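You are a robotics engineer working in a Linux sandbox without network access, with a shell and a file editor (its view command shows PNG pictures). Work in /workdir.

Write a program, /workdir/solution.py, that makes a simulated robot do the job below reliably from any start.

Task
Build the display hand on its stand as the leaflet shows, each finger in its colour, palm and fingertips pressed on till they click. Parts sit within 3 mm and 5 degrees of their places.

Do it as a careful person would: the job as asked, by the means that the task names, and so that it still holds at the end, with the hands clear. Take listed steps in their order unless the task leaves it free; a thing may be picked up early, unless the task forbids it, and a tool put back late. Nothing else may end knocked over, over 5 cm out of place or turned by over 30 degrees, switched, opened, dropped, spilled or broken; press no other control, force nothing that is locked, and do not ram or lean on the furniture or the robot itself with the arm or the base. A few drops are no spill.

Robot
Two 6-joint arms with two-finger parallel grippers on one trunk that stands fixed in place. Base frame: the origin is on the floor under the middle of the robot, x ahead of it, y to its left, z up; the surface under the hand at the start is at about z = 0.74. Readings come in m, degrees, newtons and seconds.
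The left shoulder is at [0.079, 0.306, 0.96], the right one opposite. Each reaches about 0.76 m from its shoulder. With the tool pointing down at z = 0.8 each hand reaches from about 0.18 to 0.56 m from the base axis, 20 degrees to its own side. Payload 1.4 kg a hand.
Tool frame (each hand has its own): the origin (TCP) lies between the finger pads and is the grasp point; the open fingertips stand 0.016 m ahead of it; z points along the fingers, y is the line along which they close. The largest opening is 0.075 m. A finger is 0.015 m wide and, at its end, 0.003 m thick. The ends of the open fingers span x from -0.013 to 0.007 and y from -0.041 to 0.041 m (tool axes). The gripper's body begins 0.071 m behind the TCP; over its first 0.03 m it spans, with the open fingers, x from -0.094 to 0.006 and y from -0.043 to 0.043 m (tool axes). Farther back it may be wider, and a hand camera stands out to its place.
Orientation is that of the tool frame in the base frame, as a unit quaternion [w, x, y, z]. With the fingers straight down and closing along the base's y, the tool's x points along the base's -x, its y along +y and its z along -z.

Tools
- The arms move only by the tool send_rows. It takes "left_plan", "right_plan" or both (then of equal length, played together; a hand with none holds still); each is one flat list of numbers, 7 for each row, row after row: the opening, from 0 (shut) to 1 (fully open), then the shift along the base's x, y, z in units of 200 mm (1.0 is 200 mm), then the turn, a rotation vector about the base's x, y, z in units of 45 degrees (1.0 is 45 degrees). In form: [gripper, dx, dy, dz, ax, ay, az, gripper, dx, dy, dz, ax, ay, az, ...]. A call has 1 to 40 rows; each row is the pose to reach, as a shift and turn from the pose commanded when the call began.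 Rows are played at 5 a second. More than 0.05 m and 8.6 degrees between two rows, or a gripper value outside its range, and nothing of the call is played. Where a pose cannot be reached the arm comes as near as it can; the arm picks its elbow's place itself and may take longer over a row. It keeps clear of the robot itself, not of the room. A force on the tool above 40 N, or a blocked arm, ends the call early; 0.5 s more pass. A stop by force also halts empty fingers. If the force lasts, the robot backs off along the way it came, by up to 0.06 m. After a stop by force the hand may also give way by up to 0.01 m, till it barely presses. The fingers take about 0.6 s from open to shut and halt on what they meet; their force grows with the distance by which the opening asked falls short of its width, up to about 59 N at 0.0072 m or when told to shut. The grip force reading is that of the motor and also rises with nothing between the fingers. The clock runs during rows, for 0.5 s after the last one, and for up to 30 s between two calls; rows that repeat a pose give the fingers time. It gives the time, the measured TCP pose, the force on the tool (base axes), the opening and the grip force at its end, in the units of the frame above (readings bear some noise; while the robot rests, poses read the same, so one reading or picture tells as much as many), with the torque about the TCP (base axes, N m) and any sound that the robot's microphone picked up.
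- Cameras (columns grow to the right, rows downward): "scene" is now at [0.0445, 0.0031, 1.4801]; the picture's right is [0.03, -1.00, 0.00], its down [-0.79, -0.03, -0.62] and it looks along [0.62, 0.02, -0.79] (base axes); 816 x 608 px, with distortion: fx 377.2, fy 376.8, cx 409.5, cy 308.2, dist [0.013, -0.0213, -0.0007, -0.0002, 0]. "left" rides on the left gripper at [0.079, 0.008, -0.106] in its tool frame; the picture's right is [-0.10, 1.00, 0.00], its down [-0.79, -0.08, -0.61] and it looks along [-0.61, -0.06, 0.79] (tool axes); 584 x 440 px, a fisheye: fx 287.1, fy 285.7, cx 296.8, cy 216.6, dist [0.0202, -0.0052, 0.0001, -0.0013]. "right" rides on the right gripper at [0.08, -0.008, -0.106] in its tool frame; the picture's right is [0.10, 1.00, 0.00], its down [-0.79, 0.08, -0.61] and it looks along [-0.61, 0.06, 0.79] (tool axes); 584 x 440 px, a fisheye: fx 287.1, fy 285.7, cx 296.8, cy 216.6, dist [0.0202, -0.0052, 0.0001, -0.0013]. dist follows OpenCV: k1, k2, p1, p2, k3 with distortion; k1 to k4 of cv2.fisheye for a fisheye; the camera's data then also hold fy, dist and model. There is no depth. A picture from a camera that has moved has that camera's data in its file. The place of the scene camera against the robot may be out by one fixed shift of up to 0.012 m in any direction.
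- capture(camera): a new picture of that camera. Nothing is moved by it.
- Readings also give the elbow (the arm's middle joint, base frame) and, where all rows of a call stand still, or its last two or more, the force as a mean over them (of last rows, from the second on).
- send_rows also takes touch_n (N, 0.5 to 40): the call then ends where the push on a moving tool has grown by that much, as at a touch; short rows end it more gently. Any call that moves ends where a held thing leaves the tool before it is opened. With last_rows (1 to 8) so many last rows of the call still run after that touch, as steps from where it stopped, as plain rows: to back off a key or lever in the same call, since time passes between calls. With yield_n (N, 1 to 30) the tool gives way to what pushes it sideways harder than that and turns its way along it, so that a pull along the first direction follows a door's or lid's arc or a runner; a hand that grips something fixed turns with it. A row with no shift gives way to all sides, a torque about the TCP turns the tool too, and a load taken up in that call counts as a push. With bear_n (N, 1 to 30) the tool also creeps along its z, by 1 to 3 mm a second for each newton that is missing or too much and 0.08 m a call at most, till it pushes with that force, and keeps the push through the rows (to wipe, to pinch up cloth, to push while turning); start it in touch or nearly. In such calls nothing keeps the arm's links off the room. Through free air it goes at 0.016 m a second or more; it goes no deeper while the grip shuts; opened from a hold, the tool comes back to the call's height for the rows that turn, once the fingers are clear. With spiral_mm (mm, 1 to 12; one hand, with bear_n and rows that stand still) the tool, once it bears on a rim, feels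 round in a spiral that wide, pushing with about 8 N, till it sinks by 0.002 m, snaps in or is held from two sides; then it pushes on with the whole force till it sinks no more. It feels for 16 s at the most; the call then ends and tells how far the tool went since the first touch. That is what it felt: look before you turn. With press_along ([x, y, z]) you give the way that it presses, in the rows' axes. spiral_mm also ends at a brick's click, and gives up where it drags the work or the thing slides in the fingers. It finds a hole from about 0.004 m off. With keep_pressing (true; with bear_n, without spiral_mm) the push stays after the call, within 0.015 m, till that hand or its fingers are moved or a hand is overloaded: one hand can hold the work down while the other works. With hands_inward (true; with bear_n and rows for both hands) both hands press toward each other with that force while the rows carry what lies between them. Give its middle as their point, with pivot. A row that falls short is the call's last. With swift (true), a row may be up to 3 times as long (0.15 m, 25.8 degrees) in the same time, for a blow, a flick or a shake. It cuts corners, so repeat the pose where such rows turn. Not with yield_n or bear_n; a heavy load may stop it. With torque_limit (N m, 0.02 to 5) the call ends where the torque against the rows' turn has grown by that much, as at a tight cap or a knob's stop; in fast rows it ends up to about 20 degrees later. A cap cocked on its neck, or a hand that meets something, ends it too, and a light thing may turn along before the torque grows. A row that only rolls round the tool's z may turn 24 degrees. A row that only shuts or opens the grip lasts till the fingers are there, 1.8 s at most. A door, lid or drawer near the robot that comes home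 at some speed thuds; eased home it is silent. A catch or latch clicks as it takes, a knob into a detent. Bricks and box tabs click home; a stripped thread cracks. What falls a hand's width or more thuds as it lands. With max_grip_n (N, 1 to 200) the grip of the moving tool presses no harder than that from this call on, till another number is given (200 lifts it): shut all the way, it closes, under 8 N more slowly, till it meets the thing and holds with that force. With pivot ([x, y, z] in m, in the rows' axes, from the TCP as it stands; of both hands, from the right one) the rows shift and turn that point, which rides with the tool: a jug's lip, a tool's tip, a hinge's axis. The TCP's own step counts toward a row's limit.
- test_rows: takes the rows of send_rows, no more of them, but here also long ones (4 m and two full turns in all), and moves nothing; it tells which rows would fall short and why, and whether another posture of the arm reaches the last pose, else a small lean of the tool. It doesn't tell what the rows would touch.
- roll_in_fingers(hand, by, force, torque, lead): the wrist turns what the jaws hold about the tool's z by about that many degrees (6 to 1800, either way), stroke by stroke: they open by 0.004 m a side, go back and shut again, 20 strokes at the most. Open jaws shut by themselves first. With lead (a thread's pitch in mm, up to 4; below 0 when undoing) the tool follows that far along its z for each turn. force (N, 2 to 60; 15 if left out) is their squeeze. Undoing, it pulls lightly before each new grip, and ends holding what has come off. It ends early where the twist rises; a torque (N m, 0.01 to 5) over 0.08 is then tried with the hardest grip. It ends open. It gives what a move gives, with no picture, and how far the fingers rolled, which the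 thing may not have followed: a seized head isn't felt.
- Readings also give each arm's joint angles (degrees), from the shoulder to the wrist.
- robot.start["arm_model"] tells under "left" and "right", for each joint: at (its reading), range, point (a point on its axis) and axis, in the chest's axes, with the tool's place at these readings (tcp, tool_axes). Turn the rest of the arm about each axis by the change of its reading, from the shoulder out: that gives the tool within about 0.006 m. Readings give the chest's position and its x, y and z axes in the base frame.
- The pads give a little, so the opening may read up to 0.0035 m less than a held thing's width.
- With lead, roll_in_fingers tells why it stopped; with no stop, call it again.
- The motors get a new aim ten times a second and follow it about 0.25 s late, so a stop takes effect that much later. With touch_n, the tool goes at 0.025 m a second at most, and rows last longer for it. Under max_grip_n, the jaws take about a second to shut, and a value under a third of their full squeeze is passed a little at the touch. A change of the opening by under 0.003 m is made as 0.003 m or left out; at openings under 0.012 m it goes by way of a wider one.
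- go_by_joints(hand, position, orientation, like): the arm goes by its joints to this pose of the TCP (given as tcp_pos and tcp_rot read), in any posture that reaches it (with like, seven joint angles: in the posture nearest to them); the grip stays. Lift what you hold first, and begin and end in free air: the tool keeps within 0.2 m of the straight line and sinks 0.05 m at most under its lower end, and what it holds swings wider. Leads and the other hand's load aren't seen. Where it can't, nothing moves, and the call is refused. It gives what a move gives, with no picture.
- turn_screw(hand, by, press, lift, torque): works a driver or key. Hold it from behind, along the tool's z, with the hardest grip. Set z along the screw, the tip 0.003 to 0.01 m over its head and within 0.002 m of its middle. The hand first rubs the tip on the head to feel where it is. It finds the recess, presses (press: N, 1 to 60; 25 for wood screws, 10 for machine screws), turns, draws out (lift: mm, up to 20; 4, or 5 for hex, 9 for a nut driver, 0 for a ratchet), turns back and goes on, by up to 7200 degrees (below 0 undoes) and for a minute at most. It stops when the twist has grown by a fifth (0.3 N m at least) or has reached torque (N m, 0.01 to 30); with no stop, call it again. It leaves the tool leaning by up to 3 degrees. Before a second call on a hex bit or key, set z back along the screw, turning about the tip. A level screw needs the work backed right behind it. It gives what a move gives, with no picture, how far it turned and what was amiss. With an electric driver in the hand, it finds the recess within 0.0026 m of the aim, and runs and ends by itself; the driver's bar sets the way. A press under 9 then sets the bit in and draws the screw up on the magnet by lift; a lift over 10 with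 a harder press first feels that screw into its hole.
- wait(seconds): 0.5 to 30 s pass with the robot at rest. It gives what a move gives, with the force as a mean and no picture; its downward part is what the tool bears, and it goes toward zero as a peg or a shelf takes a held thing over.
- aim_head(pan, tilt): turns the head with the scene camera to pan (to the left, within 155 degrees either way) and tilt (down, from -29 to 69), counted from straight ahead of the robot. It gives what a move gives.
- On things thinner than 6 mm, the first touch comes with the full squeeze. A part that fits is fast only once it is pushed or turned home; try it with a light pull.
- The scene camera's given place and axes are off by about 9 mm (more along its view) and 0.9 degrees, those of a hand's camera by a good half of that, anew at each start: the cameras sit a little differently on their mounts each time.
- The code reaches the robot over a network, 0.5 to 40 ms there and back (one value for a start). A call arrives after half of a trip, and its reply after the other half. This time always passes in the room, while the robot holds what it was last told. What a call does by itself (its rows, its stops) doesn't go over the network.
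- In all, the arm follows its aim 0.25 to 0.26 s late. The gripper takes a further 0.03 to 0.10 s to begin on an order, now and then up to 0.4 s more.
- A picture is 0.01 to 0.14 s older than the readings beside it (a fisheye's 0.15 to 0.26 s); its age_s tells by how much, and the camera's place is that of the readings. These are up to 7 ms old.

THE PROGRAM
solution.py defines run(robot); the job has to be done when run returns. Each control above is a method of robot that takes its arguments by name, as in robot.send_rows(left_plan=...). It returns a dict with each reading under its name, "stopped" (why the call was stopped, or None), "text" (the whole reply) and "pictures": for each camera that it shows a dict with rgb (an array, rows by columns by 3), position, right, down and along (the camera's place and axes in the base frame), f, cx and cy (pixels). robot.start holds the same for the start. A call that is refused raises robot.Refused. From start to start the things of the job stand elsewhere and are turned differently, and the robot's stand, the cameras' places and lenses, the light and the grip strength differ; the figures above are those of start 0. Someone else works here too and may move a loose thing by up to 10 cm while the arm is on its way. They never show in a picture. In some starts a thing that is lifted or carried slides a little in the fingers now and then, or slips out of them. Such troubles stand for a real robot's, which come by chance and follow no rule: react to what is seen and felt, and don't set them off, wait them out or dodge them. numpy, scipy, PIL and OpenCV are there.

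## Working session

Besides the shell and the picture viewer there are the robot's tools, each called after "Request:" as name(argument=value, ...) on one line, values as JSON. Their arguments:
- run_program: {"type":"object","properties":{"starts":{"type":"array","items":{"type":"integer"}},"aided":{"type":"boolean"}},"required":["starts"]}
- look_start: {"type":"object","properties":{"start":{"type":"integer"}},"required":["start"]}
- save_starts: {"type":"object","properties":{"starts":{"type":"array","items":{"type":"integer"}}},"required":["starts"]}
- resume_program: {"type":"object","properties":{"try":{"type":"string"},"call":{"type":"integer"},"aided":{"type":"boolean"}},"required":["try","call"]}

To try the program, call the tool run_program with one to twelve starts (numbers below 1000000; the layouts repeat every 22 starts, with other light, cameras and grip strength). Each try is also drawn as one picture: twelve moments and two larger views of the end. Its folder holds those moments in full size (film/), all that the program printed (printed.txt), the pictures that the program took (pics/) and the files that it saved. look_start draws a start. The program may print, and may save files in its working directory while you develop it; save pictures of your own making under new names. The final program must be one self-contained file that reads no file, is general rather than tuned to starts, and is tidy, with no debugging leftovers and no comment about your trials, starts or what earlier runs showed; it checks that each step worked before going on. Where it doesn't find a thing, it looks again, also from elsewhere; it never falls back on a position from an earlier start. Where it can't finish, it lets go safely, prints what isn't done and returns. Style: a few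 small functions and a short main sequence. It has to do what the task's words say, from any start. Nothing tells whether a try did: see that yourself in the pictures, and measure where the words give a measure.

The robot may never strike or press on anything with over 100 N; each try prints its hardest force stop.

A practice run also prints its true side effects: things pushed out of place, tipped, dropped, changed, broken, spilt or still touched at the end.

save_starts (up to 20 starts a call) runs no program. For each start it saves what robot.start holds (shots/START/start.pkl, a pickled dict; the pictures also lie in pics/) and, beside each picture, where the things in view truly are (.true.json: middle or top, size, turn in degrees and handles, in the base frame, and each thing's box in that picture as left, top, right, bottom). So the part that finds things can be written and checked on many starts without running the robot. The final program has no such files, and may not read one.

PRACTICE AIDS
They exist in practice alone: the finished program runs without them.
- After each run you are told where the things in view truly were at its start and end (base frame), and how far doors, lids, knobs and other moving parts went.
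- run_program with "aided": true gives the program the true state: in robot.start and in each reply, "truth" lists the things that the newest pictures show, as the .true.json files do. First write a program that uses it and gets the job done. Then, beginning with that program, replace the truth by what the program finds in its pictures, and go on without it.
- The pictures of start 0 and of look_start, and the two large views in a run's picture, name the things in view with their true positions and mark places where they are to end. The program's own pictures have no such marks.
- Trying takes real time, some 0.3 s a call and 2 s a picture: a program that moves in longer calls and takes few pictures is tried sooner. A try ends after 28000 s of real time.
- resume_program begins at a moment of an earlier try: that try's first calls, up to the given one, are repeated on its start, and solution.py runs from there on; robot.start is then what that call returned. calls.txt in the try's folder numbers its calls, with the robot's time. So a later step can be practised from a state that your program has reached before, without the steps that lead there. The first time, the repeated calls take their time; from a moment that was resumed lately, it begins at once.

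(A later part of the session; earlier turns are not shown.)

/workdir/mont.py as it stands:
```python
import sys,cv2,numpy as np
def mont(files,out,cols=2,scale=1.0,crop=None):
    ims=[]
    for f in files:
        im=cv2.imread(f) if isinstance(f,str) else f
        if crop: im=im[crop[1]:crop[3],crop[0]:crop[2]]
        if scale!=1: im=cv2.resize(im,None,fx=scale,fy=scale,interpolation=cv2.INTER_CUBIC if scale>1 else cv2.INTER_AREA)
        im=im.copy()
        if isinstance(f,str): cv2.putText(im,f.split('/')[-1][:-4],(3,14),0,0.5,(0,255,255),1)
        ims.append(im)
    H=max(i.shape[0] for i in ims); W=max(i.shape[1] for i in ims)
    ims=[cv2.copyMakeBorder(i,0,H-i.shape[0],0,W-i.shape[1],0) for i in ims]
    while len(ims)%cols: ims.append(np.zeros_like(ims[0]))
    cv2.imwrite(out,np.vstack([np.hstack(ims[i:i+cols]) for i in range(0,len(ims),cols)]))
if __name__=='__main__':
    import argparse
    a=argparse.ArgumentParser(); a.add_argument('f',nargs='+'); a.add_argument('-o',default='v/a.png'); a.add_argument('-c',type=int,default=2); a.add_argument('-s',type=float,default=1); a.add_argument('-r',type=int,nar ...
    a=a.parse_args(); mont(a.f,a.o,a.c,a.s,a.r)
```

```bash
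cd /workdir; cat src/d_plan.py src/e_job.py
```

```text
# ---------------------------------------------------------------- planning

HOVER, DRAG, DRAG_HOVER = 45 * MM, 70 * MM, 25 * MM
SPINS = {spin: frame(R=turn(z=spin * DEG)) for spin in range(0, 360, 15)}
REGRIP_COST = 2.5


class Hold(NamedTuple):
    """A way to hold a thing: across an upright line at x (mm), the fingers leaning from it and, if it lies, askew."""
    x: float
    lean: int
    skew: int = 0

    def on(self, thing):
        """The tool's axes, the point between the pads and the width there, all in the thing's frame."""
        axes = turn(x=self.skew * DEG) @ tool_axes(0, self.lean * DEG)
        if not thing.round:
            top = next(foot + sum(lengths) + PIN_STUB for x, foot, lengths in DIGITS.values() if x == self.x)
            return axes, np.array([self.x, 0, top - 10]) * MM, 2 * PIN_RADIUS * MM
        height = 10 * MM if thing.colour in ("blue", "teal") else max(10 * MM, thing.height - 8 * MM)
        corners = thing.solids[0].corners
        across = corners @ axes[:, 1]
        if not self.skew:
            return axes, height * UP, np.ptp(across)
        contacts = np.array([corners[side * across > (side * across).max() - 0.3 * MM].mean(0) for side in (1, -1)])
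        return axes, contacts.mean(0) + axes[:, 2] * np.ptp(contacts @ axes[:, 2]) / 2, np.ptp(across)


class Grip(NamedTuple):
    """A hold by one hand; a thing that isn't round is also held at a certain spin about the gripped line."""
    hand: str
    hold: Hold
    spin: int

    def likeness(self, other):
        alike = self.hand == other.hand and self.hold.skew == other.hold.skew
        return alike * max(1.5 - abs(self.hold.lean - other.hold.lean) / 30, 0)


class Place(NamedTuple):
    """A pose of a thing, reached straight down from rise above it; it may be let go up to spare too high.

    The fingers open by play there, and may have to push down by push newtons.
    """
    T: np.ndarray
    rise: float = HOVER
    spare: float = 0
    play: float = 14 * MM
    push: float = 0


class Way(NamedTuple):
    """How a grip works out at a place: the tool's pose there, the joints above it and the height at which to let go."""
    cost: float
    place: Place
    tool: np.ndarray
    hover: np.ndarray
    height: float


class Move(NamedTuple):
    """The first leg of a thing's route, with the cost of the whole route."""
    cost: float
    thing: Thing
    grip: Grip
    take: Way
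    put: Way


def holds(thing, askew=False):
    if not thing.round:
        return [Hold(x, lean) for x, _, _ in DIGITS.values() if abs(x) < 20 for lean in range(-90, 91, 10)]
    square = [Hold(0, lean) for lean in range(-90, 141 if thing.lies() else 91, 10)]
    skews = [skew for skew in range(0, 360, 30 if askew else 90) if skew % 180 and thing.lies()]
    return square + [Hold(0, lean, skew) for skew in skews for lean in (90, 115, 140)]


def posture_cost(q, tool):
    """Grows near the joints' ends and with a slanting tool."""
    margin = np.minimum(q - LOWEST, HIGHEST - q) / DEG
    cramped = np.square(np.clip(1 - margin / (15, 15, 40, 15, 20, 20), 0, 1)).sum()
    return cramped + 0.25 * (np.arccos(-tool[2, 2].clip(-1, 1)) ** 2 + 0.5 * q[4] ** 2 + 0.25 * q[5] ** 2)


def shaft(tool, width, place, cloud):
    """The least height over a place that the tool gets down to in the clear, and its clearance on the way."""
    lowest, room = None, 1
    for height in np.linspace(place.rise, 0, int(place.rise / (8 * MM)) + 2):
        T = raised(tool, height)
        here = min(clearance(T, width + place.play, cloud, 3 * MM), height_over_table(T, 2 * MM))
        if here < (3 if lowest is not None and lowest <= place.spare else 1) * MM and here < place.play / 2 - 0.6 * MM:
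            break
        lowest, room = height, min(room, here)
    return lowest, room


def tool_poses(thing, hold, place, tipped):
    """By spin, the tool's poses with level jaws. If tipped, a thing that is held far aslant stands on its rim."""
    axes, point, _ = hold.on(thing)
    tilt = np.sign(hold.lean) * np.clip(abs(hold.lean) - (45 if hold.lean > 0 else 30), 0, 20) * DEG * tipped
    line = frame((hold.x * MM, 0, 0))
    held = inverse(line) @ frame(thing.radius * abs(np.sin(tilt)) * UP, turn(y=tilt)) @ frame(point, axes) @ frame(-GRIP_POINT)
    tools = {spin: place.T @ line @ S @ held for spin, S in SPINS.items() if not (hold.skew and spin)}
    return {spin: T for spin, T in tools.items() if abs(T[2, 1]) < 0.1 and height_over_table(raised(T, place.spare)) > 0}, abs(tilt)


def ways(arms, thing, choices, place, cloud, tipped=False):
    """The best way for each grip that serves at a place."""
    cloud = np.vstack([cloud, apply(place.T, thing.skin)])
    cloud = cloud[np.linalg.norm((cloud - place.T[:3, 3])[:, :2], axis=1) < 0.25]
    found = {}
    for hold in choices:
        tools, tilt = tool_poses(thing, hold, place, tipped)
        for arm in arms:
            reached = [(spin, tool, arm.reach(tool), arm.reach(raised(tool, place.rise))) for spin, tool in tools.items()]
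            reached = [(max(posture_cost(q, tool) for q in (low, high)), spin, tool, low, high)
                       for spin, tool, low, high in reached if low is not None and high is not None]
            for cost, spin, tool, low, high in sorted(reached, key=lambda r: r[0]):
                grip = Grip(arm.hand, hold, None if thing.round else spin)
                if grip in found and found[grip].cost <= cost:
                    break
                body = min(body_clearance(arm.hand, q) for q in (high, low, pushing(arm.hand, low, -place.push * UP)))
                if body < 5 * MM:
                    continue
                height, room = shaft(tool, hold.on(thing)[2], place, cloud)
                if height is not None and height <= place.spare and link_clearance(*forward(arm.hand, low)[1:], cloud) > 0:
                    cost += np.clip(1 - room / (0.4 * place.play + 1 * MM), 0, 1) + (max(0.035 - body, 0) / 0.018) ** 2
                    cost += 8 * height + tilt + 0.3 * bool(hold.skew)
                    if grip not in found or cost < found[grip].cost:
                        found[grip] = Way(cost, place, tool, high, height)
    return found


def cheapest(offers):
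    """Keeps the cheapest way for each grip."""
    return dict(sorted(offers, key=lambda offer: -offer[1].cost))


def plan(arms, thing, goals, stops, cloud, askew=False):
    """The first move of the cheapest route of a thing to one of its goals, by way of stops if need be; or None."""
    def best():
        moves = [Move(take[g].cost + put[g].cost + sum(map(g.likeness, thing.failures)), thing, g, take[g], put[g])
                 for g in take if g in put]
        return min(moves, key=lambda move: move.cost, default=None)

    take = ways(arms, thing, holds(thing, askew), Place(thing.pose()), cloud)
    choices = list(dict.fromkeys(holds(thing) + [grip.hold for grip in take]))
    put = cheapest(offer for goal in goals for offer in ways(arms, thing, choices, goal, cloud).items()) if take else {}
    if put and stops and not (best() and best().cost < REGRIP_COST):
        leave = [ways(arms, thing, choices, stop, cloud) for stop in stops]
        arrive = [ways(arms, thing, choices, stop, cloud, True) if thing.round and stop.T[2, 2] > 0.5 else w for stop, w in zip(stops, leave)]
        for _ in range(3):
            onward = [min((w[g].cost + put[g].cost for g in w if g in put), default=None) for w in leave]
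            put = cheapest(list(put.items()) + [(grip, way._replace(cost=way.cost + REGRIP_COST + rest))
                                                for w, rest in zip(arrive, onward) if rest is not None for grip, way in w.items()])
    return best()


def drags(arms, thing):
    """The ways to hook shut fingertips over a thing and draw it toward the middle of the table, the surest first."""
    top = np.r_[thing.middle()[:2], apply(thing.pose(), thing.skin)[:, 2].max() - 7 * MM]
    inward = heading((0.4, 0.5 * top[1]) - top[:2])
    for beyond, aside, lean, roll, arm in itertools.product((1.2, 0.6, 0, -0.3, -0.6), (0, 20, -20, 40, -40),
                                                            range(34, 65, 5), (0, 90, -90), arms):
        pull = turn(z=inward + aside * DEG)[:, 0]
        axes = tool_axes(heading(-pull), lean * DEG) @ turn(z=roll * DEG)
        tool = frame(top - beyond * thing.radius * pull, axes) @ frame(-16 * MM * UP)
        stages = [raised(tool, DRAG_HOVER)] + [frame(share * DRAG * pull) @ tool for share in np.linspace(0, 1, 5)]
        postures = (arm.reach(T, 0) for T in stages)
        if height_over_table(tool, 2 * MM) > 0 and all(q is not None and body_clearance(arm.hand, q) > 8 * MM for q in postures):
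            yield arm, stages


# ---------------------------------------------------------------- the job

# Poses for the right hand from which its camera surveys the table: x, y, z, yaw, lean.
VIEWS = [(0.28, -0.32, 0.95, 0, 0), (0.32, -0.12, 0.97, 60, 5), (0.44, -0.2, 0.99, -25, 25), (0.36, -0.34, 0.94, 40, -5)]
# Where a part is tried, in mm from its pin, till it goes on.
SEARCH = [(0, 0), (0, 0), (0, 2.5), (0, -2.5), (2.5, 0), (-2.5, 0)]
HAND_ROOM = box((-80, 80), (-22, 22), (55, 205))


class Seat(NamedTuple):
    """Where a part ends on its support, and how far above that it meets its pin (all in mm)."""
    part: str
    support: Thing
    x: float
    z: float
    entry: float
    clicks: bool = False

    def places(self, thing):
        tight = self.support.name == "palm"
        spare = 0 if self.clicks else self.entry - (12 if tight else 30)
        return [Place(self.support.pose() @ frame(np.array([self.x, 0, self.z]) * MM, turn(z=yaw)), (self.entry + 20) * MM,
                      spare * MM, (5 if tight else 14) * MM, 22 * self.clicks) for yaw in ((0,) if thing.round else (0, np.pi))]

    def occupant(self, things):
        return next((thing for thing in things.values() if thing.parent is self.support and thing.name.startswith(self.part)
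                     and abs(thing.local()[0, 3] / MM - self.x) < 10), None)


def leaflet(things):
    """The leaflet's steps, each a list of seats."""
    stand, palm, wrist = things["stand"], things["palm"], PLATE + CUFF_HEIGHT
    steps = [[Seat(part, stand, 0, z, TENON_TOP - z, part == "palm")]
             for part, z in (("cuff", PLATE), ("wrist ring", wrist), ("palm", wrist + RING_HEIGHT))]
    steps += [[Seat(f"{kind} {colour} segment", palm, x, foot + sum(lengths[:row]), sum(lengths[row:]) + PIN_STUB)
               for colour, (x, foot, lengths) in DIGITS.items() if row < len(lengths)] for row, kind in enumerate(("long", "short"))]
    tips = [Seat("fingertip", palm, x, foot + sum(lengths), PIN_STUB, True) for x, foot, lengths in DIGITS.values()]
    return steps + [sorted(tips, key=lambda seat: seat.z)]


class Threading:
    """Brings a held part down its pin to target, its final pose on the support."""

    def __init__(self, arm, seat, target):
        self.arm, self.thing, self.seat, self.target, self.entry = arm, arm.load, seat, target, seat.entry * MM

    def offset(self):
        return (inverse(self.seat.support.pose() @ self.target) @ self.thing.pose())[:3, 3]

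    def go_to(self, height):
        self.arm.line(raised(self.seat.support.pose() @ self.target, height) @ inverse(self.thing.local()))

    def align(self, aside):
        """Corrects the part's place just over the pin by the pictures."""
        for _ in range(3):
            self.thing.unsettle(0.3)
            self.arm.world.look(self.arm.hand)
            if self.seat.clicks:
                self.arm.world.look("scene")
            mouth = apply(self.seat.support.pose() @ self.target, np.r_[np.multiply(aside, MM), self.entry])
            if self.arm.nudge(self.thing.local()[:3, 3], mouth, 0.9 * MM, dipping=True)[0] < 0.9 * MM:
                return

    def attempt(self, aside, lowest):
        """True if the part went onto its pin down to lowest and, where it has to, clicked."""
        self.go_to(self.entry + 7 * MM)
        self.align(aside)
        mouth = self.thing.local()[:3, 3]
        self.arm.dip(mouth, self.offset()[2] - self.entry + 5 * MM)
        if self.offset()[2] > self.entry - 4 * MM:
            self.arm.wiggle(mouth)
        if self.seat.entry == PIN_STUB:
            return self.arm.press(0.8 * MM)
        self.go_to(max(lowest, self.entry - 15 * MM))
        if self.offset()[2] > self.entry - 6 * MM:
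            return False
        self.go_to(lowest)
        return not self.seat.clicks or self.arm.press(-np.inf)


class Builder:
    """The skills of the job."""

    def __init__(self, robot):
        self.world = World(robot)
        self.things = self.world.things
        self.arms = {hand: Arm(robot, self.world, hand) for hand in SIDE}
        self.area = None

    def use(self, hand):
        """The arm of that hand, with the other one out of its way."""
        for arm in self.arms.values():
            if arm.hand != hand:
                arm.park()
        return self.arms.get(hand)

    def overview(self):
        self.use(None)
        return self.world.look("scene")

    def view(self, hand, x, y, z, yaw, lean):
        arm = self.use(hand)
        for height in (z, z + 0.05):
            q = arm.reach(frame((x, -y * SIDE[hand], height), tool_axes(-yaw * DEG * SIDE[hand], lean * DEG)))
            if q is not None and arm.room(q, self.world.cloud()) > 0.02:
                arm.travel(q)
                return self.world.look(hand)

    def survey(self):
        """Finds the parts, and learns the arms' errors from a few views."""
        self.use(None)
        sight = self.world.sight("scene")
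        self.world.fixtures = sight.upright_card()
        sight.study()
        for hand, view in itertools.product(SIDE, VIEWS):
            self.view(hand, *view)
        self.find([self.things["stand"]])
        self.area = ConvexHull([t.middle()[:2] for t in self.things.values() if t.known]).equations
        for thing in self.things.values():
            thing.may_lie = True

    def find(self, things):
        """Looks with the head and then with the hands till the place of one of these things is known."""
        def found():
            return [thing for thing in things if thing.known and not thing.lost]

        for look in [self.overview] + [partial(self.view, hand, *view) for hand, view in itertools.product(SIDE, VIEWS)] + [self.overview]:
            if not found():
                look()
        if not found():
            raise Stuck(f"the {things[0].name} can't be found")
        return found()

    def stops(self, thing, avoiding=None):
        """Places on a few empty spots among the parts, handy for either arm or for both."""
        grid = np.mgrid[0.2:0.7:0.015, -0.6:0.6:0.015].reshape(2, -1).T
        grid = grid[(grid @ self.area[:, :2].T + self.area[:, 2]).max(1) < 0]
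        room = cKDTree(self.world.cloud(thing)[:, :2]).query(grid)[0]
        for other, distance in [(self.things["stand"], 0.1)] + [(avoiding, 0.22)] * bool(avoiding):
            room = np.minimum(room, np.linalg.norm(grid - other.middle()[:2], axis=1) - distance)
        room -= abs(thing.skin[:, 0]).max()
        far = np.array([np.linalg.norm(grid - shoulder(hand)[:2], axis=1) for hand in SIDE])
        spots, free = [], room > min(0.025, room.max() / 2)
        for unhandy in (abs(far - 0.38).max(0), *abs(far - 0.38), abs(far - 0.38).max(0), *abs(far - 0.3)):
            if free.any():
                spots.append(grid[free][(np.minimum(room, 0.08) - 0.5 * unhandy)[free].argmax()])
                free &= np.linalg.norm(grid - spots[-1], axis=1) > 0.06
        return [Place(frame(np.r_[spot, 0]) @ rest) for spot in spots for rest in thing.stop_poses()]

    def take(self, arm, move):
        """Picks a thing up; false if it isn't where it was thought to be, or the fingers get no hold of it."""
        def moved():
            self.world.look(arm.hand)
            change = inverse(way.place.T) @ thing.pose()
            return np.linalg.norm(change[:3, 3]) > 5 * MM or np.linalg.norm(rotvec(change)) > 10 * DEG

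        thing, way = move.thing, move.take
        _, point, width = move.grip.hold.on(thing)
        arm.opening = min(width + way.place.play, OPEN)
        arm.travel(way.hover)
        if moved():
            return False
        if not thing.lost:
            arrived = arm.line(raised(thing.pose() @ inverse(way.place.T) @ way.tool, 1 * MM))
            if arrived and not moved() and arm.nudge(GRIP_POINT, apply(thing.pose(), point), 1.5 * MM)[-1] < 4 * MM:
                arm.pick(thing, point, width)
            if not arm.load:
                arm.grip(width + way.place.play)
            arm.rise(way.place.rise)
        if not arm.load:
            thing.failures.append(move.grip)
            self.world.look(arm.hand)
        return bool(arm.load)

    def set_down(self, arm, way, target):
        thing = arm.load
        arm.travel(way.hover)
        thing.unsettle(1)
        self.world.look(arm.hand)
        arm.line(target @ inverse(thing.local()))
        arm.release(way.place.play)
        thing.lay(frame((thing.middle() - apply(way.place.T, thing.solids[0].middle)) * (1, 1, 0)) @ way.place.T, 3)
        arm.rise(way.place.rise)
        self.world.look(arm.hand)

    def thread(self, arm, move, seat, target):
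        """Puts the held part on its seat; it stays in the hand if it won't go on."""
        thing, way, threading = move.thing, move.put, Threading(arm, seat, target)
        try:
            arm.travel(way.hover)
            thing.unsettle(1)
            self.world.look(arm.hand)
            if not any(threading.attempt(aside, way.height) for aside in SEARCH):
                thing.failures.append(move.grip)
                return threading.go_to(way.place.rise)
        except Slipped:
            if np.linalg.norm(threading.offset()[:2]) > 5 * MM:
                raise
        felt = bool(arm.load)
        arm.release(way.place.play)
        thing.put(seat.support, target, [0.4, 0.4, 2 if felt else 6, 0.5, 0.5, 0 if thing.round else 2])
        arm.rise(way.place.rise - way.height)
        if felt:
            self.world.look(arm.hand)
        elif self.unseen([thing]):
            thing.drop()
        elif thing.local()[2, 3] > target[2, 3] + 3 * MM:
            thing.put(None, thing.pose(), [1, 1, 1, 1, 1, 1])

    def unseen(self, parts):
        """Looks at fitted parts from before or behind the hand, and gives those that don't show."""
        middle, across = np.mean([part.middle() for part in parts], 0), heading(self.things["stand"].pose()[:3, 1])
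        cloud, views = self.world.cloud(), []
        for arm, yaw, lean in itertools.product(self.arms.values(), range(0, 360, 20), (25, 40)):
            tool = frame(middle, tool_axes(across + yaw * DEG, lean * DEG)) @ frame(-0.12 * UP)
            q = arm.reach(tool)
            if q is not None and arm.room(q, cloud) > 0.02:
                views.append((posture_cost(q, tool) + 2 * np.sin(yaw * DEG) ** 2 - lean / 40, arm.hand, q))
        for _, hand, q in sorted(views, key=lambda view: view[0])[:9:4]:
            if parts:
                self.use(hand).travel(q)
                fits = self.world.look(hand)
                parts = [part for part in parts if fits.get(part, 0) < 0.45]
        return parts

    def check(self, seats):
        """True unless a part that was felt to go onto one of these seats doesn't show there but on the table."""
        unseen = self.unseen([seat.occupant(self.things) for seat in seats])
        for part in unseen:
            part.lost = True
            self.overview()
            part.lost = False
        return all(part.parent for part in unseen)

    def carry(self, move, seat=None):
        """Makes one move, onto a seat or to a stop on the table; a part that doesn't get there is put back."""
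        arm, thing = self.use(move.grip.hand), move.thing
        target = move.put.tool @ inverse(move.take.tool) @ move.take.place.T
        on_support = inverse(seat.support.pose()) @ target if seat else None
        try:
            try:
                if self.take(arm, move):
                    self.thread(arm, move, seat, on_support) if seat else self.set_down(arm, move.put, target)
            finally:
                if arm.load:
                    self.set_down(arm, move.take, move.take.place.T)
        except Slipped:
            arm.release(5 * MM)
            thing.drop()
            arm.rise(20 * MM)
            self.world.robot.wait(seconds=3)

    def drag(self, thing, arm, stages):
        """Draws a thing along under the shut fingertips."""
        place = thing.middle()
        self.use(arm.hand).opening = 0
        arm.travel(arm.reach(stages[0], 0))
        self.world.look(arm.hand)
        shift = frame(thing.middle() - place)
        if not thing.lost and np.linalg.norm(shift[:3, 3]) < 15 * MM:
            arm.line(shift @ stages[1])
            arm.line(shift @ stages[-1], 0.008)
            arm.rise(HOVER)
            thing.lay(frame((stages[-1] - stages[1])[:3, 3] / 2) @ thing.pose(), 25)
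            self.world.look(arm.hand)

    def free(self, thing):
        """Gets at a thing that no grip reaches: clears away a neighbour that is in the way, or drags it."""
        arms = self.arms.values()
        others = sorted((t for t in self.world.loose() if t.known and t is not thing), key=lambda t: np.linalg.norm(t.middle() - thing.middle()))
        clouds = [self.world.cloud(thing, *others[:n]) for n in range(len(others) + 1)]
        options = [ways(arms, thing, holds(thing, True), Place(thing.pose()), cloud) for cloud in (clouds[0], clouds[-1])]
        if options[1] and not options[0]:
            options = (ways(arms, thing, holds(thing, True), Place(thing.pose()), cloud) for cloud in clouds)
        else:
            choices = list(drags(arms, thing))
            options = (next((c for c in choices if min(clearance(T, 2 * thing.radius, cloud, 3 * MM) for T in c[1]) > 3 * MM), None)
                       for cloud in clouds)
        drag = next(options)
        if drag:
            return self.drag(thing, *drag)
        blocker = next((other for other, option in zip(others, options) if option), None)
        move = blocker and plan(arms, blocker, self.stops(blocker, thing), [], self.world.cloud(blocker), True)
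        if not move:
            raise Stuck(f"the {thing.name} can't be reached")
        self.carry(move)

    def clear_site(self):
        """Fetches the finger parts that the finished hand would make hard to get at."""
        arms, stand = self.arms.values(), self.things["stand"]
        site = np.vstack([self.world.fixtures, apply(stand.pose(), np.vstack([stand.skin, HAND_ROOM.skin(8 * MM)]))])
        for thing in [t for t in self.world.loose() if t.known and t.radius < 15 * MM and t.round]:
            for _ in range(5):
                if any(way.cost < 1.2 for way in ways(arms, thing, holds(thing), Place(thing.pose()), site).values()):
                    break
                move = plan(arms, thing, self.stops(thing), [], self.world.cloud(thing), True)
                self.carry(move) if move else self.free(thing)
                self.find([thing])

    def parts_for(self, seat):
        return self.find([thing for thing in self.world.loose() if thing.name.startswith(seat.part)])

    def advance(self, seats):
        """Makes one move toward filling one of the seats."""
        if any(thing.lost for thing in self.things.values()):
            self.overview()
        self.find([self.things["stand"]])
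        for askew, seat in itertools.product((False, True), seats):
            parts = self.parts_for(seat)
            goals = seat.places(parts[0])
            for detours in (False, True):
                moves = [plan(self.arms.values(), thing, goals, self.stops(thing) * detours, self.world.cloud(thing), askew) for thing in parts]
                move = min(filter(None, moves), key=lambda m: m.cost, default=None)
                if move and (detours or move.cost < REGRIP_COST):
                    return self.carry(move, seat if any(move.put.place is goal for goal in goals) else None)
        self.free(self.parts_for(seats[0])[0])

    def empty(self, seats):
        return [seat for seat in seats if not seat.occupant(self.things)]

    def do_step(self, seats):
        """Fills the seats of one step and checks them."""
        for _ in range(10 + 4 * len(seats)):
            if self.empty(seats):
                self.advance(self.empty(seats))
            elif self.check(seats):
                return
        raise Stuck("a part doesn't go on")


def run(robot):
    builder = Builder(robot)
    steps = leaflet(builder.things)
    try:
        builder.survey()
        builder.clear_site()
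        for seats in steps:
            builder.do_step(seats)
    except (Stuck, robot.Refused) as trouble:
        print(f"Stopped: {trouble}. Not fitted: {', '.join(seat.part for seat in builder.empty(sum(steps, [])))}.")
    builder.use(None)
```

```bash
cd /workdir; cat off.py res.py e42.py mk.sh; cat where.json; ls runs | tail -15; cat t19.py
```

```text
import glob
for f in sorted(glob.glob('/workdir/src/*.py')): exec(compile(open(f).read(),f,'exec'))
exec(open('/workdir/dbg.py').read())
from mont import mont
class Fake:
    Refused=Exception
    def __init__(s,st): s.start=pickle.load(open(f'/workdir/shots/{st}/start.pkl','rb'))
import json,os
class Run:
    """A finished run: at(n) gives the world before look n and its Sight."""
    def __init__(s,name):
        s.dir=glob.glob(f'/workdir/runs/{name}*')[0]; s.log=pickle.load(open(s.dir+'/log.pkl','rb')); s.start=s.log[0][2]; s.b=Builder(s); s.w=s.b.world
    def shot(s,call,cam):
        if not call: return s.start['pictures'][cam]
        d=dict(s.log[call][2]['pictures'][cam]); k=sum(e[0]=='capture' for e in s.log[:call]); d['rgb']=cv2.imread(sorted(glob.glob(f'{s.dir}/pics/*.png'),key=lambda f:int(os.path.basename(f).split('_')[0]))[3+k])[...,::-1]; return d
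    def at(s,n):
        sn,call,cam=pickle.load(open(f'{s.dir}/snap/{n:03d}.pkl','rb')); restore(s.w,sn); s.call=call; s.cam=cam
        for a in s.b.arms.values(): a.aim=a.model.q
        return s.w.sight(cam,s.shot(call,cam))
    def looks(s): return range(1,len(os.listdir(s.dir+'/snap'))+1)
def P(*a): print(*a)
def resumed(robot,run,look,call=None):
    """Builder in the state of a finished run just before its look number `look`."""
    import glob
    d=glob.glob(f'/workdir/runs/{run}')[0]; log=pickle.load(open(d+'/log.pkl','rb')); now=robot.start
    robot.start=log[0][2]; v=VERB[0]; b=Builder(robot); robot.start=now
    sn,c,cam=pickle.load(open(f'{d}/snap/{look:03d}.pkl','rb')); restore(b.world,sn); call=call or c
    for h,a in b.arms.items():
        cmd=forward(h,joint_reading(log[0][2],h))[0]
        for n,kw,r in log[1:call+1]:
            if n=='send_rows' and h+'_plan' in kw:
                row=np.array(kw[h+'_plan'][-6:]); a.opening=kw[h+'_plan'][-7]*OPEN
                cmd=frame(cmd[:3,3]+row[:3]*.2,turn(*row[3:]*45*DEG)@cmd[:3,:3])
                if r['stopped']: cmd=forward(h,joint_reading(r,h))[0]
        a.aim=joints_for(h,cmd); a.load=next((t for t in b.things.values() if t.parent is a.model),None); a.span=now[h+'_width']
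    b.world.take(now); robot.n=call
    b.area=ConvexHull([t['centre'][:2] for t in log[0][2]['truth']]).equations if log[0][2].get('truth') else None
    return b
def threading_of(b):
    arm=next(a for a in b.arms.values() if a.load); t=arm.load
    seats=[s for s in sum(leaflet(b.things),[]) if t.name.startswith(s.part)]
    seat=min(seats,key=lambda s:np.linalg.norm((s.places(t)[0].T-t.pose())[:2,3])); L=inverse(seat.support.pose())@t.pose()
    target=frame(np.array([seat.x,0,seat.z])*MM,turn(z=heading(L[:3,0])))
    return Threading(arm,seat,target)
exec(open('/workdir/res.py').read())
def EXPERIMENT(robot):
    import json; run,look=json.load(open('/workdir/where.json'))
    b=resumed(robot,run,look); th=threading_of(b); a=th.arm
    for aside in SEARCH:
        if th.attempt(aside,0): break
    a.release(5*MM); a.rise(.03); b.world.look(a.hand)
#!/bin/bash
# mk.sh [experiment.py]: builds the development solution.py
cd /workdir; cat src/*.py dbg.py shapefit.py $1 dev.py > solution.py; python3 -m py_compile solution.py
["023_start7",128]
023_start10
023_start11
023_start12
023_start13
023_start14
023_start21
023_start3
023_start4
023_start7
023_start9
024_start12
025_start3
026_start3
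027_start10
028_start7
exec(open('off.py').read())
log=pickle.load(open(glob.glob(f'runs/{sys.argv[1]}*')[0]+'/log.pkl','rb')); h=sys.argv[2]; cmd=forward(h,joint_reading(log[0][2],h))[0]; a,b=map(int,sys.argv[3:5]); q0=None
for k,(n,kw,r) in enumerate(log):
    if n!='send_rows' or h+'_plan' not in kw: continue
    row=np.array(kw[h+'_plan'][-6:]); cmd=frame(cmd[:3,3]+row[:3]*.2,turn(*row[3:]*45*DEG)@cmd[:3,:3]); q=joint_reading(r,h); T,Pn,A=forward(h,q); qc=joints_for(h,cmd)
    if a<=k<=b:
        if q0 is None: q0=q; p0=T[:3,3]; print(q/DEG,'levers z',np.cross(A,T[:3,3]-Pn)[:,2])
        print(k,'dq',(q-q0)/DEG,'gap',(qc-q)/DEG,'dp',(T[:3,3]-p0)/MM,r[h+'_wrist_force'],r[h+'_ft_torque'],r[h+'_width'],[l for l in r['text'].split('\n') if 'heard' in l])
```

```bash
cd /workdir; cat src/b_see.py | head -330
```

```text
# ---------------------------------------------------------------- pictures

WOOD = np.array([215.0, 160, 115])
GAMMA = 1.4
# colour: (range of hue, least saturation, how far outside the true outline its edge shows in px)
COLOURS = {"red": ((-12, 15), 0.68, 0), "orange": ((15, 30), 0.74, 0), "yellow": ((30, 52), 0.72, 0),
           "green": ((75, 135), 0.45, 0), "teal": ((155, 187), 0.45, -0.2), "blue": ((190, 222), 0.45, -0.22),
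           "purple": ((255, 335), 0.38, 0), "white": (None, None, -0.1), "dark": (None, None, -0.15)}


def white_balance(rgb):
    """The gains that give the table's wood its standard colour."""
    pixels = rgb[::3, ::3].reshape(-1, 3) + 1.0
    r, g, b = pixels.T
    wood = (r > 90) & (r > 1.08 * g) & (g > 1.02 * b) & (r < 1.9 * g) & (r < 3.2 * b) & (r > 1.3 * b) & (r < 254)
    return (WOOD / np.median(pixels[wood], 0) if wood.sum() > 500 else np.ones(3)).astype(np.float32)


def sample(image, uv):
    uv = uv.astype(np.float32)
    return cv2.remap(image, uv[..., 0], uv[..., 1], cv2.INTER_LINEAR, borderMode=cv2.BORDER_REPLICATE)


class Picture:
    """One picture with its lens. Points are given in the camera's axes."""

    def __init__(self, shot, gain):
        self.fisheye, self.k = shot["model"] == "fisheye", np.array(shot["dist"], float)
        self.focal, self.centre = np.array([shot["f"], shot["fy"]]), np.array([shot["cx"], shot["cy"]])
        self.size = np.array(shot["rgb"].shape[1::-1])
        self.rgb = shot["rgb"] * gain / np.float32(255)
        self.linear = self.rgb ** np.float32(GAMMA)
        self.hsv = cv2.split(cv2.cvtColor(cv2.GaussianBlur(self.rgb, (0, 0), 0.7), cv2.COLOR_RGB2HSV))
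        self.masks = {}

    def pixels(self, X):
        k = self.k
        if self.fisheye:
            r = np.hypot(X[..., 0], X[..., 1]) + 1e-12
            angle = np.arctan2(r, X[..., 2])
            a = np.minimum(angle ** 2, 1.8)
            scale = angle * (1 + a * (k[0] + a * (k[1] + a * (k[2] + a * k[3])))) / r
            return X[..., :2] * scale[..., None] * self.focal + self.centre
        m = X[..., :2] / X[..., 2:]
        a = np.minimum((m * m).sum(-1, keepdims=True), 2.2)
        skew = 2 * m * (m @ k[[3, 2]])[..., None] + a * k[[3, 2]]
        return (m * (1 + a * (k[0] + a * (k[1] + a * k[4]))) + skew) * self.focal + self.centre

    def rays(self, uv):
        m = (uv - self.centre) / self.focal
        for _ in range(5):
            r = np.linalg.norm(m, axis=-1, keepdims=True) + 1e-12
            ray = np.concatenate([m / r * np.sin(r), np.cos(r)] if self.fisheye else [m, np.ones_like(r)], -1)
            m = m + (uv - self.pixels(ray)) / self.focal
        return unit(ray)

    def slopes(self, X, normals):
        """How far the pixels of X move along their normals for each twist of the thing."""
        moved = self.pixels(X + 1e-5 * np.eye(3)[:, None]) - self.pixels(X)
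        g = (moved * normals).sum(-1).T / 1e-5
        return np.hstack([g, np.cross(X, g)])

    def shows(self, uv):
        inside = ((uv > 5) & (uv < self.size - 6)).all(-1)
        return inside & (np.linalg.norm(uv - self.centre, axis=-1) < (290 if self.fisheye else np.inf))

    def mask(self, colour, lax=False):
        """Where a colour shows; if lax, also where it may show in shade or sheen."""
        if (colour, lax) not in self.masks:
            hue, saturation, value = self.hsv
            if colour == "dark":
                mask = (value < 0.45) & (saturation * value < 0.16)
            elif colour == "white":
                mask = (value > 0.42 - 0.12 * lax) * np.clip((0.42 - saturation) / 0.14, 0, 1)
            elif colour == "wood":
                mask = (hue > 12) & (hue < 42) & (saturation > 0.25) & (saturation < 0.72) & (value > 0.35)
            else:
                (low, high), least, _ = COLOURS[colour]
                wider, paler, darkest = (6, 0.05, 0.12) if high < 60 else (25, 0.25, 0.06)
                mask = (hue - low + wider * lax) % 360 < high - low + 2 * wider * lax
                mask = mask & (saturation > least - paler * lax) & (value > darkest) | (value < 0.08) & (lax and colour == "blue")
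            self.masks[colour, lax] = mask.astype(np.float32)
        return self.masks[colour, lax]

    def blobs(self, colour):
        """The middle and the area of each patch of a colour."""
        mask = cv2.morphologyEx(self.mask(colour), cv2.MORPH_CLOSE, np.ones((3, 3)))
        outlines = cv2.findContours(mask.astype(np.uint8), cv2.RETR_LIST, cv2.CHAIN_APPROX_NONE)[0]
        moments = [cv2.moments(o) for o in outlines if cv2.contourArea(o, True) < -10]
        return [(np.array([m["m10"], m["m01"]]) / m["m00"], m["m00"]) for m in moments]

    def outline(self, corners):
        """Points along the outline of a convex piece, their pixels and their outward normals."""
        ahead = unit(corners.mean(0))
        depth = corners @ ahead
        if depth.min() < 0.005 or ahead[2] < 0.3:
            return np.zeros((0, 3)), np.zeros((0, 2)), np.zeros((0, 2))
        right = unit(np.array([ahead[2], 0, -ahead[0]]))
        flat = corners @ np.array([right, np.cross(ahead, right)]).T / depth[:, None] * self.focal[0]
        start = cv2.convexHull(flat.astype(np.float32), returnPoints=False)[:, 0]
        end = np.roll(start, -1)
        run = np.r_[0, np.cumsum(np.linalg.norm(flat[end] - flat[start], axis=1) + 1e-9)]
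        count = int(np.clip(run[-1] / 2.5, 20, 200))
        at = np.interp((np.arange(count) + 0.5) / count * run[-1], run, np.arange(len(run)))
        first, last = corners[start[at.astype(int)]], corners[end[at.astype(int)]]
        return self.along(first + (last - first) * (at % 1)[:, None], last - first)

    def along(self, X, tangents):
        uv = self.pixels(X)
        return X, uv, unit(self.pixels(X + 1e-4 * unit(tangents)) - uv)[:, ::-1] * (1, -1)

    def match(self, colour, uv, normals, reach):
        """The shift at which an outline best holds a colour and has none of it outside, and how well."""
        step = max(1, reach / 14)
        shifts = np.mgrid[-reach:reach + 0.1:step, -reach:reach + 0.1:step].reshape(2, -1).T
        band = np.clip(np.ptp(uv, axis=0).max() / 12, 1.5, 3 + step) * normals
        at, masks = uv + shifts[:, None], (self.mask(colour), self.mask(colour, lax=True))
        scores = np.maximum(*((sample(mask, at - band) - sample(mask, at + band)).mean(1) for mask in masks))
        near = scores >= scores.max() - 0.03
        near &= np.linalg.norm(shifts - shifts[scores.argmax()], axis=1) <= 3 * step
        return scores.max(), shifts[near].mean(0)

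    def edges(self, colour, uv, normals, reach):
        """How far out along each normal the edge of a colour lies; nan where there is none."""
        t = np.arange(-reach - 2, reach + 2.01, 0.5)
        line = uv[:, None] + normals[:, None] * t[:, None]
        profile, member = sample(self.linear, line), sample(self.mask(colour), line)
        inner = (profile * member[..., None]).sum((0, 1)) / (member.sum() + 1e-9)
        outer = profile[:, -2:].mean(1)
        contrast = unit(inner + 1e-9) * (colour != "dark") - outer / np.sqrt((outer ** 2).sum(1, keepdims=True) + 0.01)
        level = (profile * unit(contrast + 1e-9)[:, None]).sum(2)
        fall = cv2.filter2D(level, -1, np.array([[1, 2, 2, 0, -2, -2, -1]]) / 5)[:, 3:-3]
        crests = fall[:, 1:-1] * (fall[:, 1:-1] >= np.maximum(fall[:, :-2], fall[:, 2:]))
        k = (crests * (1 - 0.4 * (t[4:-4] / (reach + 0.5)) ** 2)).argmax(1) + 1
        rows = np.arange(len(k))
        before, peak, after = fall[rows, k - 1], fall[rows, k], fall[rows, k + 1]
        offset = t[k + 3] + np.clip((before - after) / np.minimum(before - 2 * peak + after, -1e-9) / 4, -0.5, 0.5)
        held = sample(self.mask(colour, lax=True), uv[:, None] + normals[:, None] * (offset[:, None] - (2, 3))[..., None]).max(1)
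        sound = (crests[rows, k - 1] > 0.02) & (held > 0.4)
        return np.where(sound, offset - COLOURS[colour][2], np.nan)


# ---------------------------------------------------------------- the filter

class Belief:
    """Mean and covariance of the small corrections to all poses and to the arms' models."""

    def __init__(self):
        self.x, self.P = np.zeros(0), np.zeros((0, 0))

    def block(self, spread):
        first = len(self.x)
        self.x, self.P = np.pad(self.x, (0, len(spread))), np.pad(self.P, (0, len(spread)))
        self.fade(slice(first, len(self.x)), 0, spread)
        return slice(first, len(self.x))

    def state(self):
        return self.x.copy(), self.P.copy()

    def fade(self, block, keep, spread):
        """Keeps a share of what is known of a block and adds noise to it."""
        self.x[block] *= keep
        self.P[block] *= keep
        self.P[:, block] *= keep
        self.P[block, block] += np.diag(np.square(spread))

    def fuse(self, prior, H, b):
        """One Gauss-Newton step from a prior, with evidence H, b linearised at the present mean."""
        x, P = prior
        used = np.flatnonzero(np.diag(H))
        H = H[np.ix_(used, used)]
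        gain = np.linalg.solve(np.eye(len(used)) + H @ P[np.ix_(used, used)], H @ P[used])
        P = P - P[:, used] @ gain
        self.P = (P + P.T) / 2
        self.x = x + self.P[:, used] @ (b[used] + H @ (self.x - x)[used])


class Node:
    """A frame that rides on a parent, or on the room; the filter corrects it about a pivot."""

    def __init__(self, belief):
        self.belief, self.block = belief, belief.block(np.zeros(6))
        self.parent, self.pivot, self.rest = None, np.eye(4), np.eye(4)

    def put(self, parent, T, spread, pivot=None):
        """Sets the frame anew in its parent's axes; spread is in mm and degrees."""
        self.parent, self.pivot = parent, frame(T[:3, 3] if pivot is None else pivot)
        self.rest = inverse(self.pivot) @ T
        self.loosen(spread, keep=0)

    def loosen(self, spread, keep=1):
        self.belief.fade(self.block, keep, np.multiply(spread, [MM] * 3 + [DEG] * 3))

    def local(self):
        x = self.belief.x[self.block]
        return self.pivot @ frame(x[:3], turn(*x[3:])) @ self.rest

    def pose(self):
        return self.parent.pose() @ self.local() if self.parent else self.local()

    def twists(self):
        """The frame's twist in the room for each of the filter's corrections."""
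        J = self.parent.twists() if self.parent else np.zeros((6, len(self.belief.x)))
        pivot = self.pivot @ frame(self.belief.x[self.block][:3])
        J[:, self.block] = adjoint(self.parent.pose() @ pivot if self.parent else pivot)
        return J


class ArmModel:
    """Where a tool truly is: its readings corrected for the base, joint offsets, flex, play and a passing rest."""
    FLEX = np.radians([0, 0.04, 0.02, 0.5, 0.7, 0])
    REST = np.radians([0.08, 0.06, 0.06, 0.12, 0.12, 0.15])

    def __init__(self, belief, hand, q):
        self.belief, self.hand, self.q, self.sides = belief, hand, q, np.zeros(6)
        self.base = belief.block([10 * MM] * 3 + [1 * DEG] * 2)
        self.errors = belief.block(np.r_[[2 * DEG] * 6, np.radians([0, 0.08, 0.1, 0.3, 0.5, 0.5]), [0.15 * DEG] * 6, self.REST])
        self.moved_to(q)

    def moved_to(self, q):
        keep = 0.9 * np.exp(-np.linalg.norm(q - self.q) / 0.4)
        self.belief.fade(slice(self.errors.stop - 6, self.errors.stop), keep, self.REST * np.sqrt(1 - keep ** 2))
        self.q, self.torque, self.sides = q, gravity_torque(self.hand, q), self.sides_at(q)

    def came_from(self, q):
        """Notes the way by which the joints made the last stretch to their readings."""
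        now, self.q = self.q, q
        self.q, self.sides = now, self.sides_at(now)

    def sides_at(self, q):
        """On which side of its play each joint lies: where gravity holds it, else behind its last motion."""
        trailing = np.clip(self.sides - (q - self.q) / (0.15 * DEG), -1, 1)
        return np.clip(trailing + gravity_torque(self.hand, q) / 0.08, -1, 1)

    def slack(self, torque, sides):
        offset, flex, play, rest = self.belief.x[self.errors].reshape(4, 6)
        return offset + (self.FLEX + flex) * torque + play * sides + rest

    def footing(self):
        x, at = self.belief.x[self.base], shoulder(self.hand)
        return frame(at + x[:3], turn(*x[3:])) @ frame(-at)

    def pose(self):
        return self.footing() @ forward(self.hand, self.q + self.slack(self.torque, self.sides))[0]

    def twists(self):
        _, points, axes = forward(self.hand, self.q + self.slack(self.torque, self.sides))
        joints = adjoint(self.footing()) @ np.hstack([np.cross(points, axes), axes]).T
        J = np.zeros((6, len(self.belief.x)))
        J[:, self.base] = adjoint(frame(apply(self.footing(), shoulder(self.hand))))[:, :5]
        J[:, self.errors] = np.hstack([joints, joints * self.torque, joints * self.sides, joints])
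        return J

    def solids(self, width, from_hand):
        """The arm's pieces and their poses; from its own hand camera only the gripper shows."""
        T, points, _ = forward(self.hand, self.q + self.slack(self.torque, self.sides))
        placed = [(solid, T @ frame([0, side * width / 2, 0])) for side in (1, -1) for solid in FINGER_SOLIDS[side]]
        placed += [(solid, T) for solid in GRIPPER_SOLIDS[:1 if from_hand else None]]
        for link, a, b in zip([] if from_hand else LINK_SOLIDS, points[1:], points[2:]):
            placed.append((link, frame(a, turn(z=heading(b - a)) @ turn(y=np.arccos(unit(b - a)[2])))))
        return [(solid, self.footing() @ T) for solid, T in placed]

    def readings_for(self, T, exact=True):
        """The joint readings at which the tool is truly at T; None beyond the arm's length."""
        q = joints_for(self.hand, inverse(self.footing()) @ T)
        if q is None or not exact:
            return None if q is None else q - self.slack(0, 0)
        torque = gravity_torque(self.hand, q)
        return q - self.slack(torque, self.sides_at(q - self.slack(torque, self.sides)))


class Thing(Node):
    """A part of the kit. Its frame lies under its middle, with z up as it stands in the finished hand."""

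    def __init__(self, belief, name, colour, solids):
        super().__init__(belief)
        self.name, self.colour, self.solids = name, colour, solids
        self.skin = np.vstack([solid.skin() for solid in solids])
        self.radius, self.height = solids[0].corners[:, 1].max(), solids[0].corners[:, 2].max()
        self.round = len(solids) == 1
        self.known = self.lost = False
        self.may_lie, self.may_have_toppled, self.failures = colour == "blue", False, []

    def middle(self):
        return apply(self.pose(), self.solids[0].middle)

    def bearer(self):
        """The stand for a fitted part, else the thing itself."""
        return self.parent.bearer() if isinstance(self.parent, Thing) else self

    def lies(self):
        return bool(abs(self.pose()[2, 2]) < 0.5)

    def resting_poses(self):
        """The ways it can lie on the table with its middle over the origin."""
        yaws = np.arange(0, 360, 15 if self.round else 6) * DEG
        turns = [np.eye(3)] if self.round else [turn(z=yaw) for yaw in yaws]
        if self.round and self.may_lie:
            turns += [turn(z=yaw) @ turn(y=np.pi / 2) for yaw in yaws]
        middle, corners = self.solids[0].middle, self.solids[0].corners
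        return [frame(np.r_[-(R @ middle)[:2], TABLE - (corners @ R[2]).min()], R) for R in turns]

    def stop_poses(self):
        """The ways to set it down between two grips: upright, or lying if it lies now."""
        poses = self.resting_poses()
        return poses[:1] + poses[1::3] * self.lies() if self.round else poses[::5]

    def unsettle(self, mm):
        """Allows for its having slid by some mm: on the table, on its pin or between the fingers."""
        if self.parent is None:
            spins = min(mm * 0.04 / self.solids[0].reach, 10) * (not self.round or self.lies())
            self.loosen([mm, mm, 0, 0, 0, spins])
        elif isinstance(self.parent, Thing):
            self.loosen(np.multiply(mm, [0.1, 0.1, 1, 0.1, 0.1, 0 if self.round else 0.5]))
        else:
            self.loosen(np.multiply(mm, [1, 0.1, 1, 0.2, 2, 0.2] if self.round else [1, 0.1, 1, 0.7, 2, 0.7]))

    def lay(self, T, spread=10):
        """Takes it to rest on the table at about T."""
        self.put(None, T, [0, 0, 0.1, 0, 0, 0], apply(T, self.solids[0].middle))
        self.unsettle(spread)
        self.known, self.lost, self.may_have_toppled = True, False, self.round and self.may_lie

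    def drop(self):
        """Takes it to have fallen to somewhere on the table."""
        self.lay(frame(self.middle() * (1, 1, 0)) @ self.resting_poses()[0])
        self.lost = True
```

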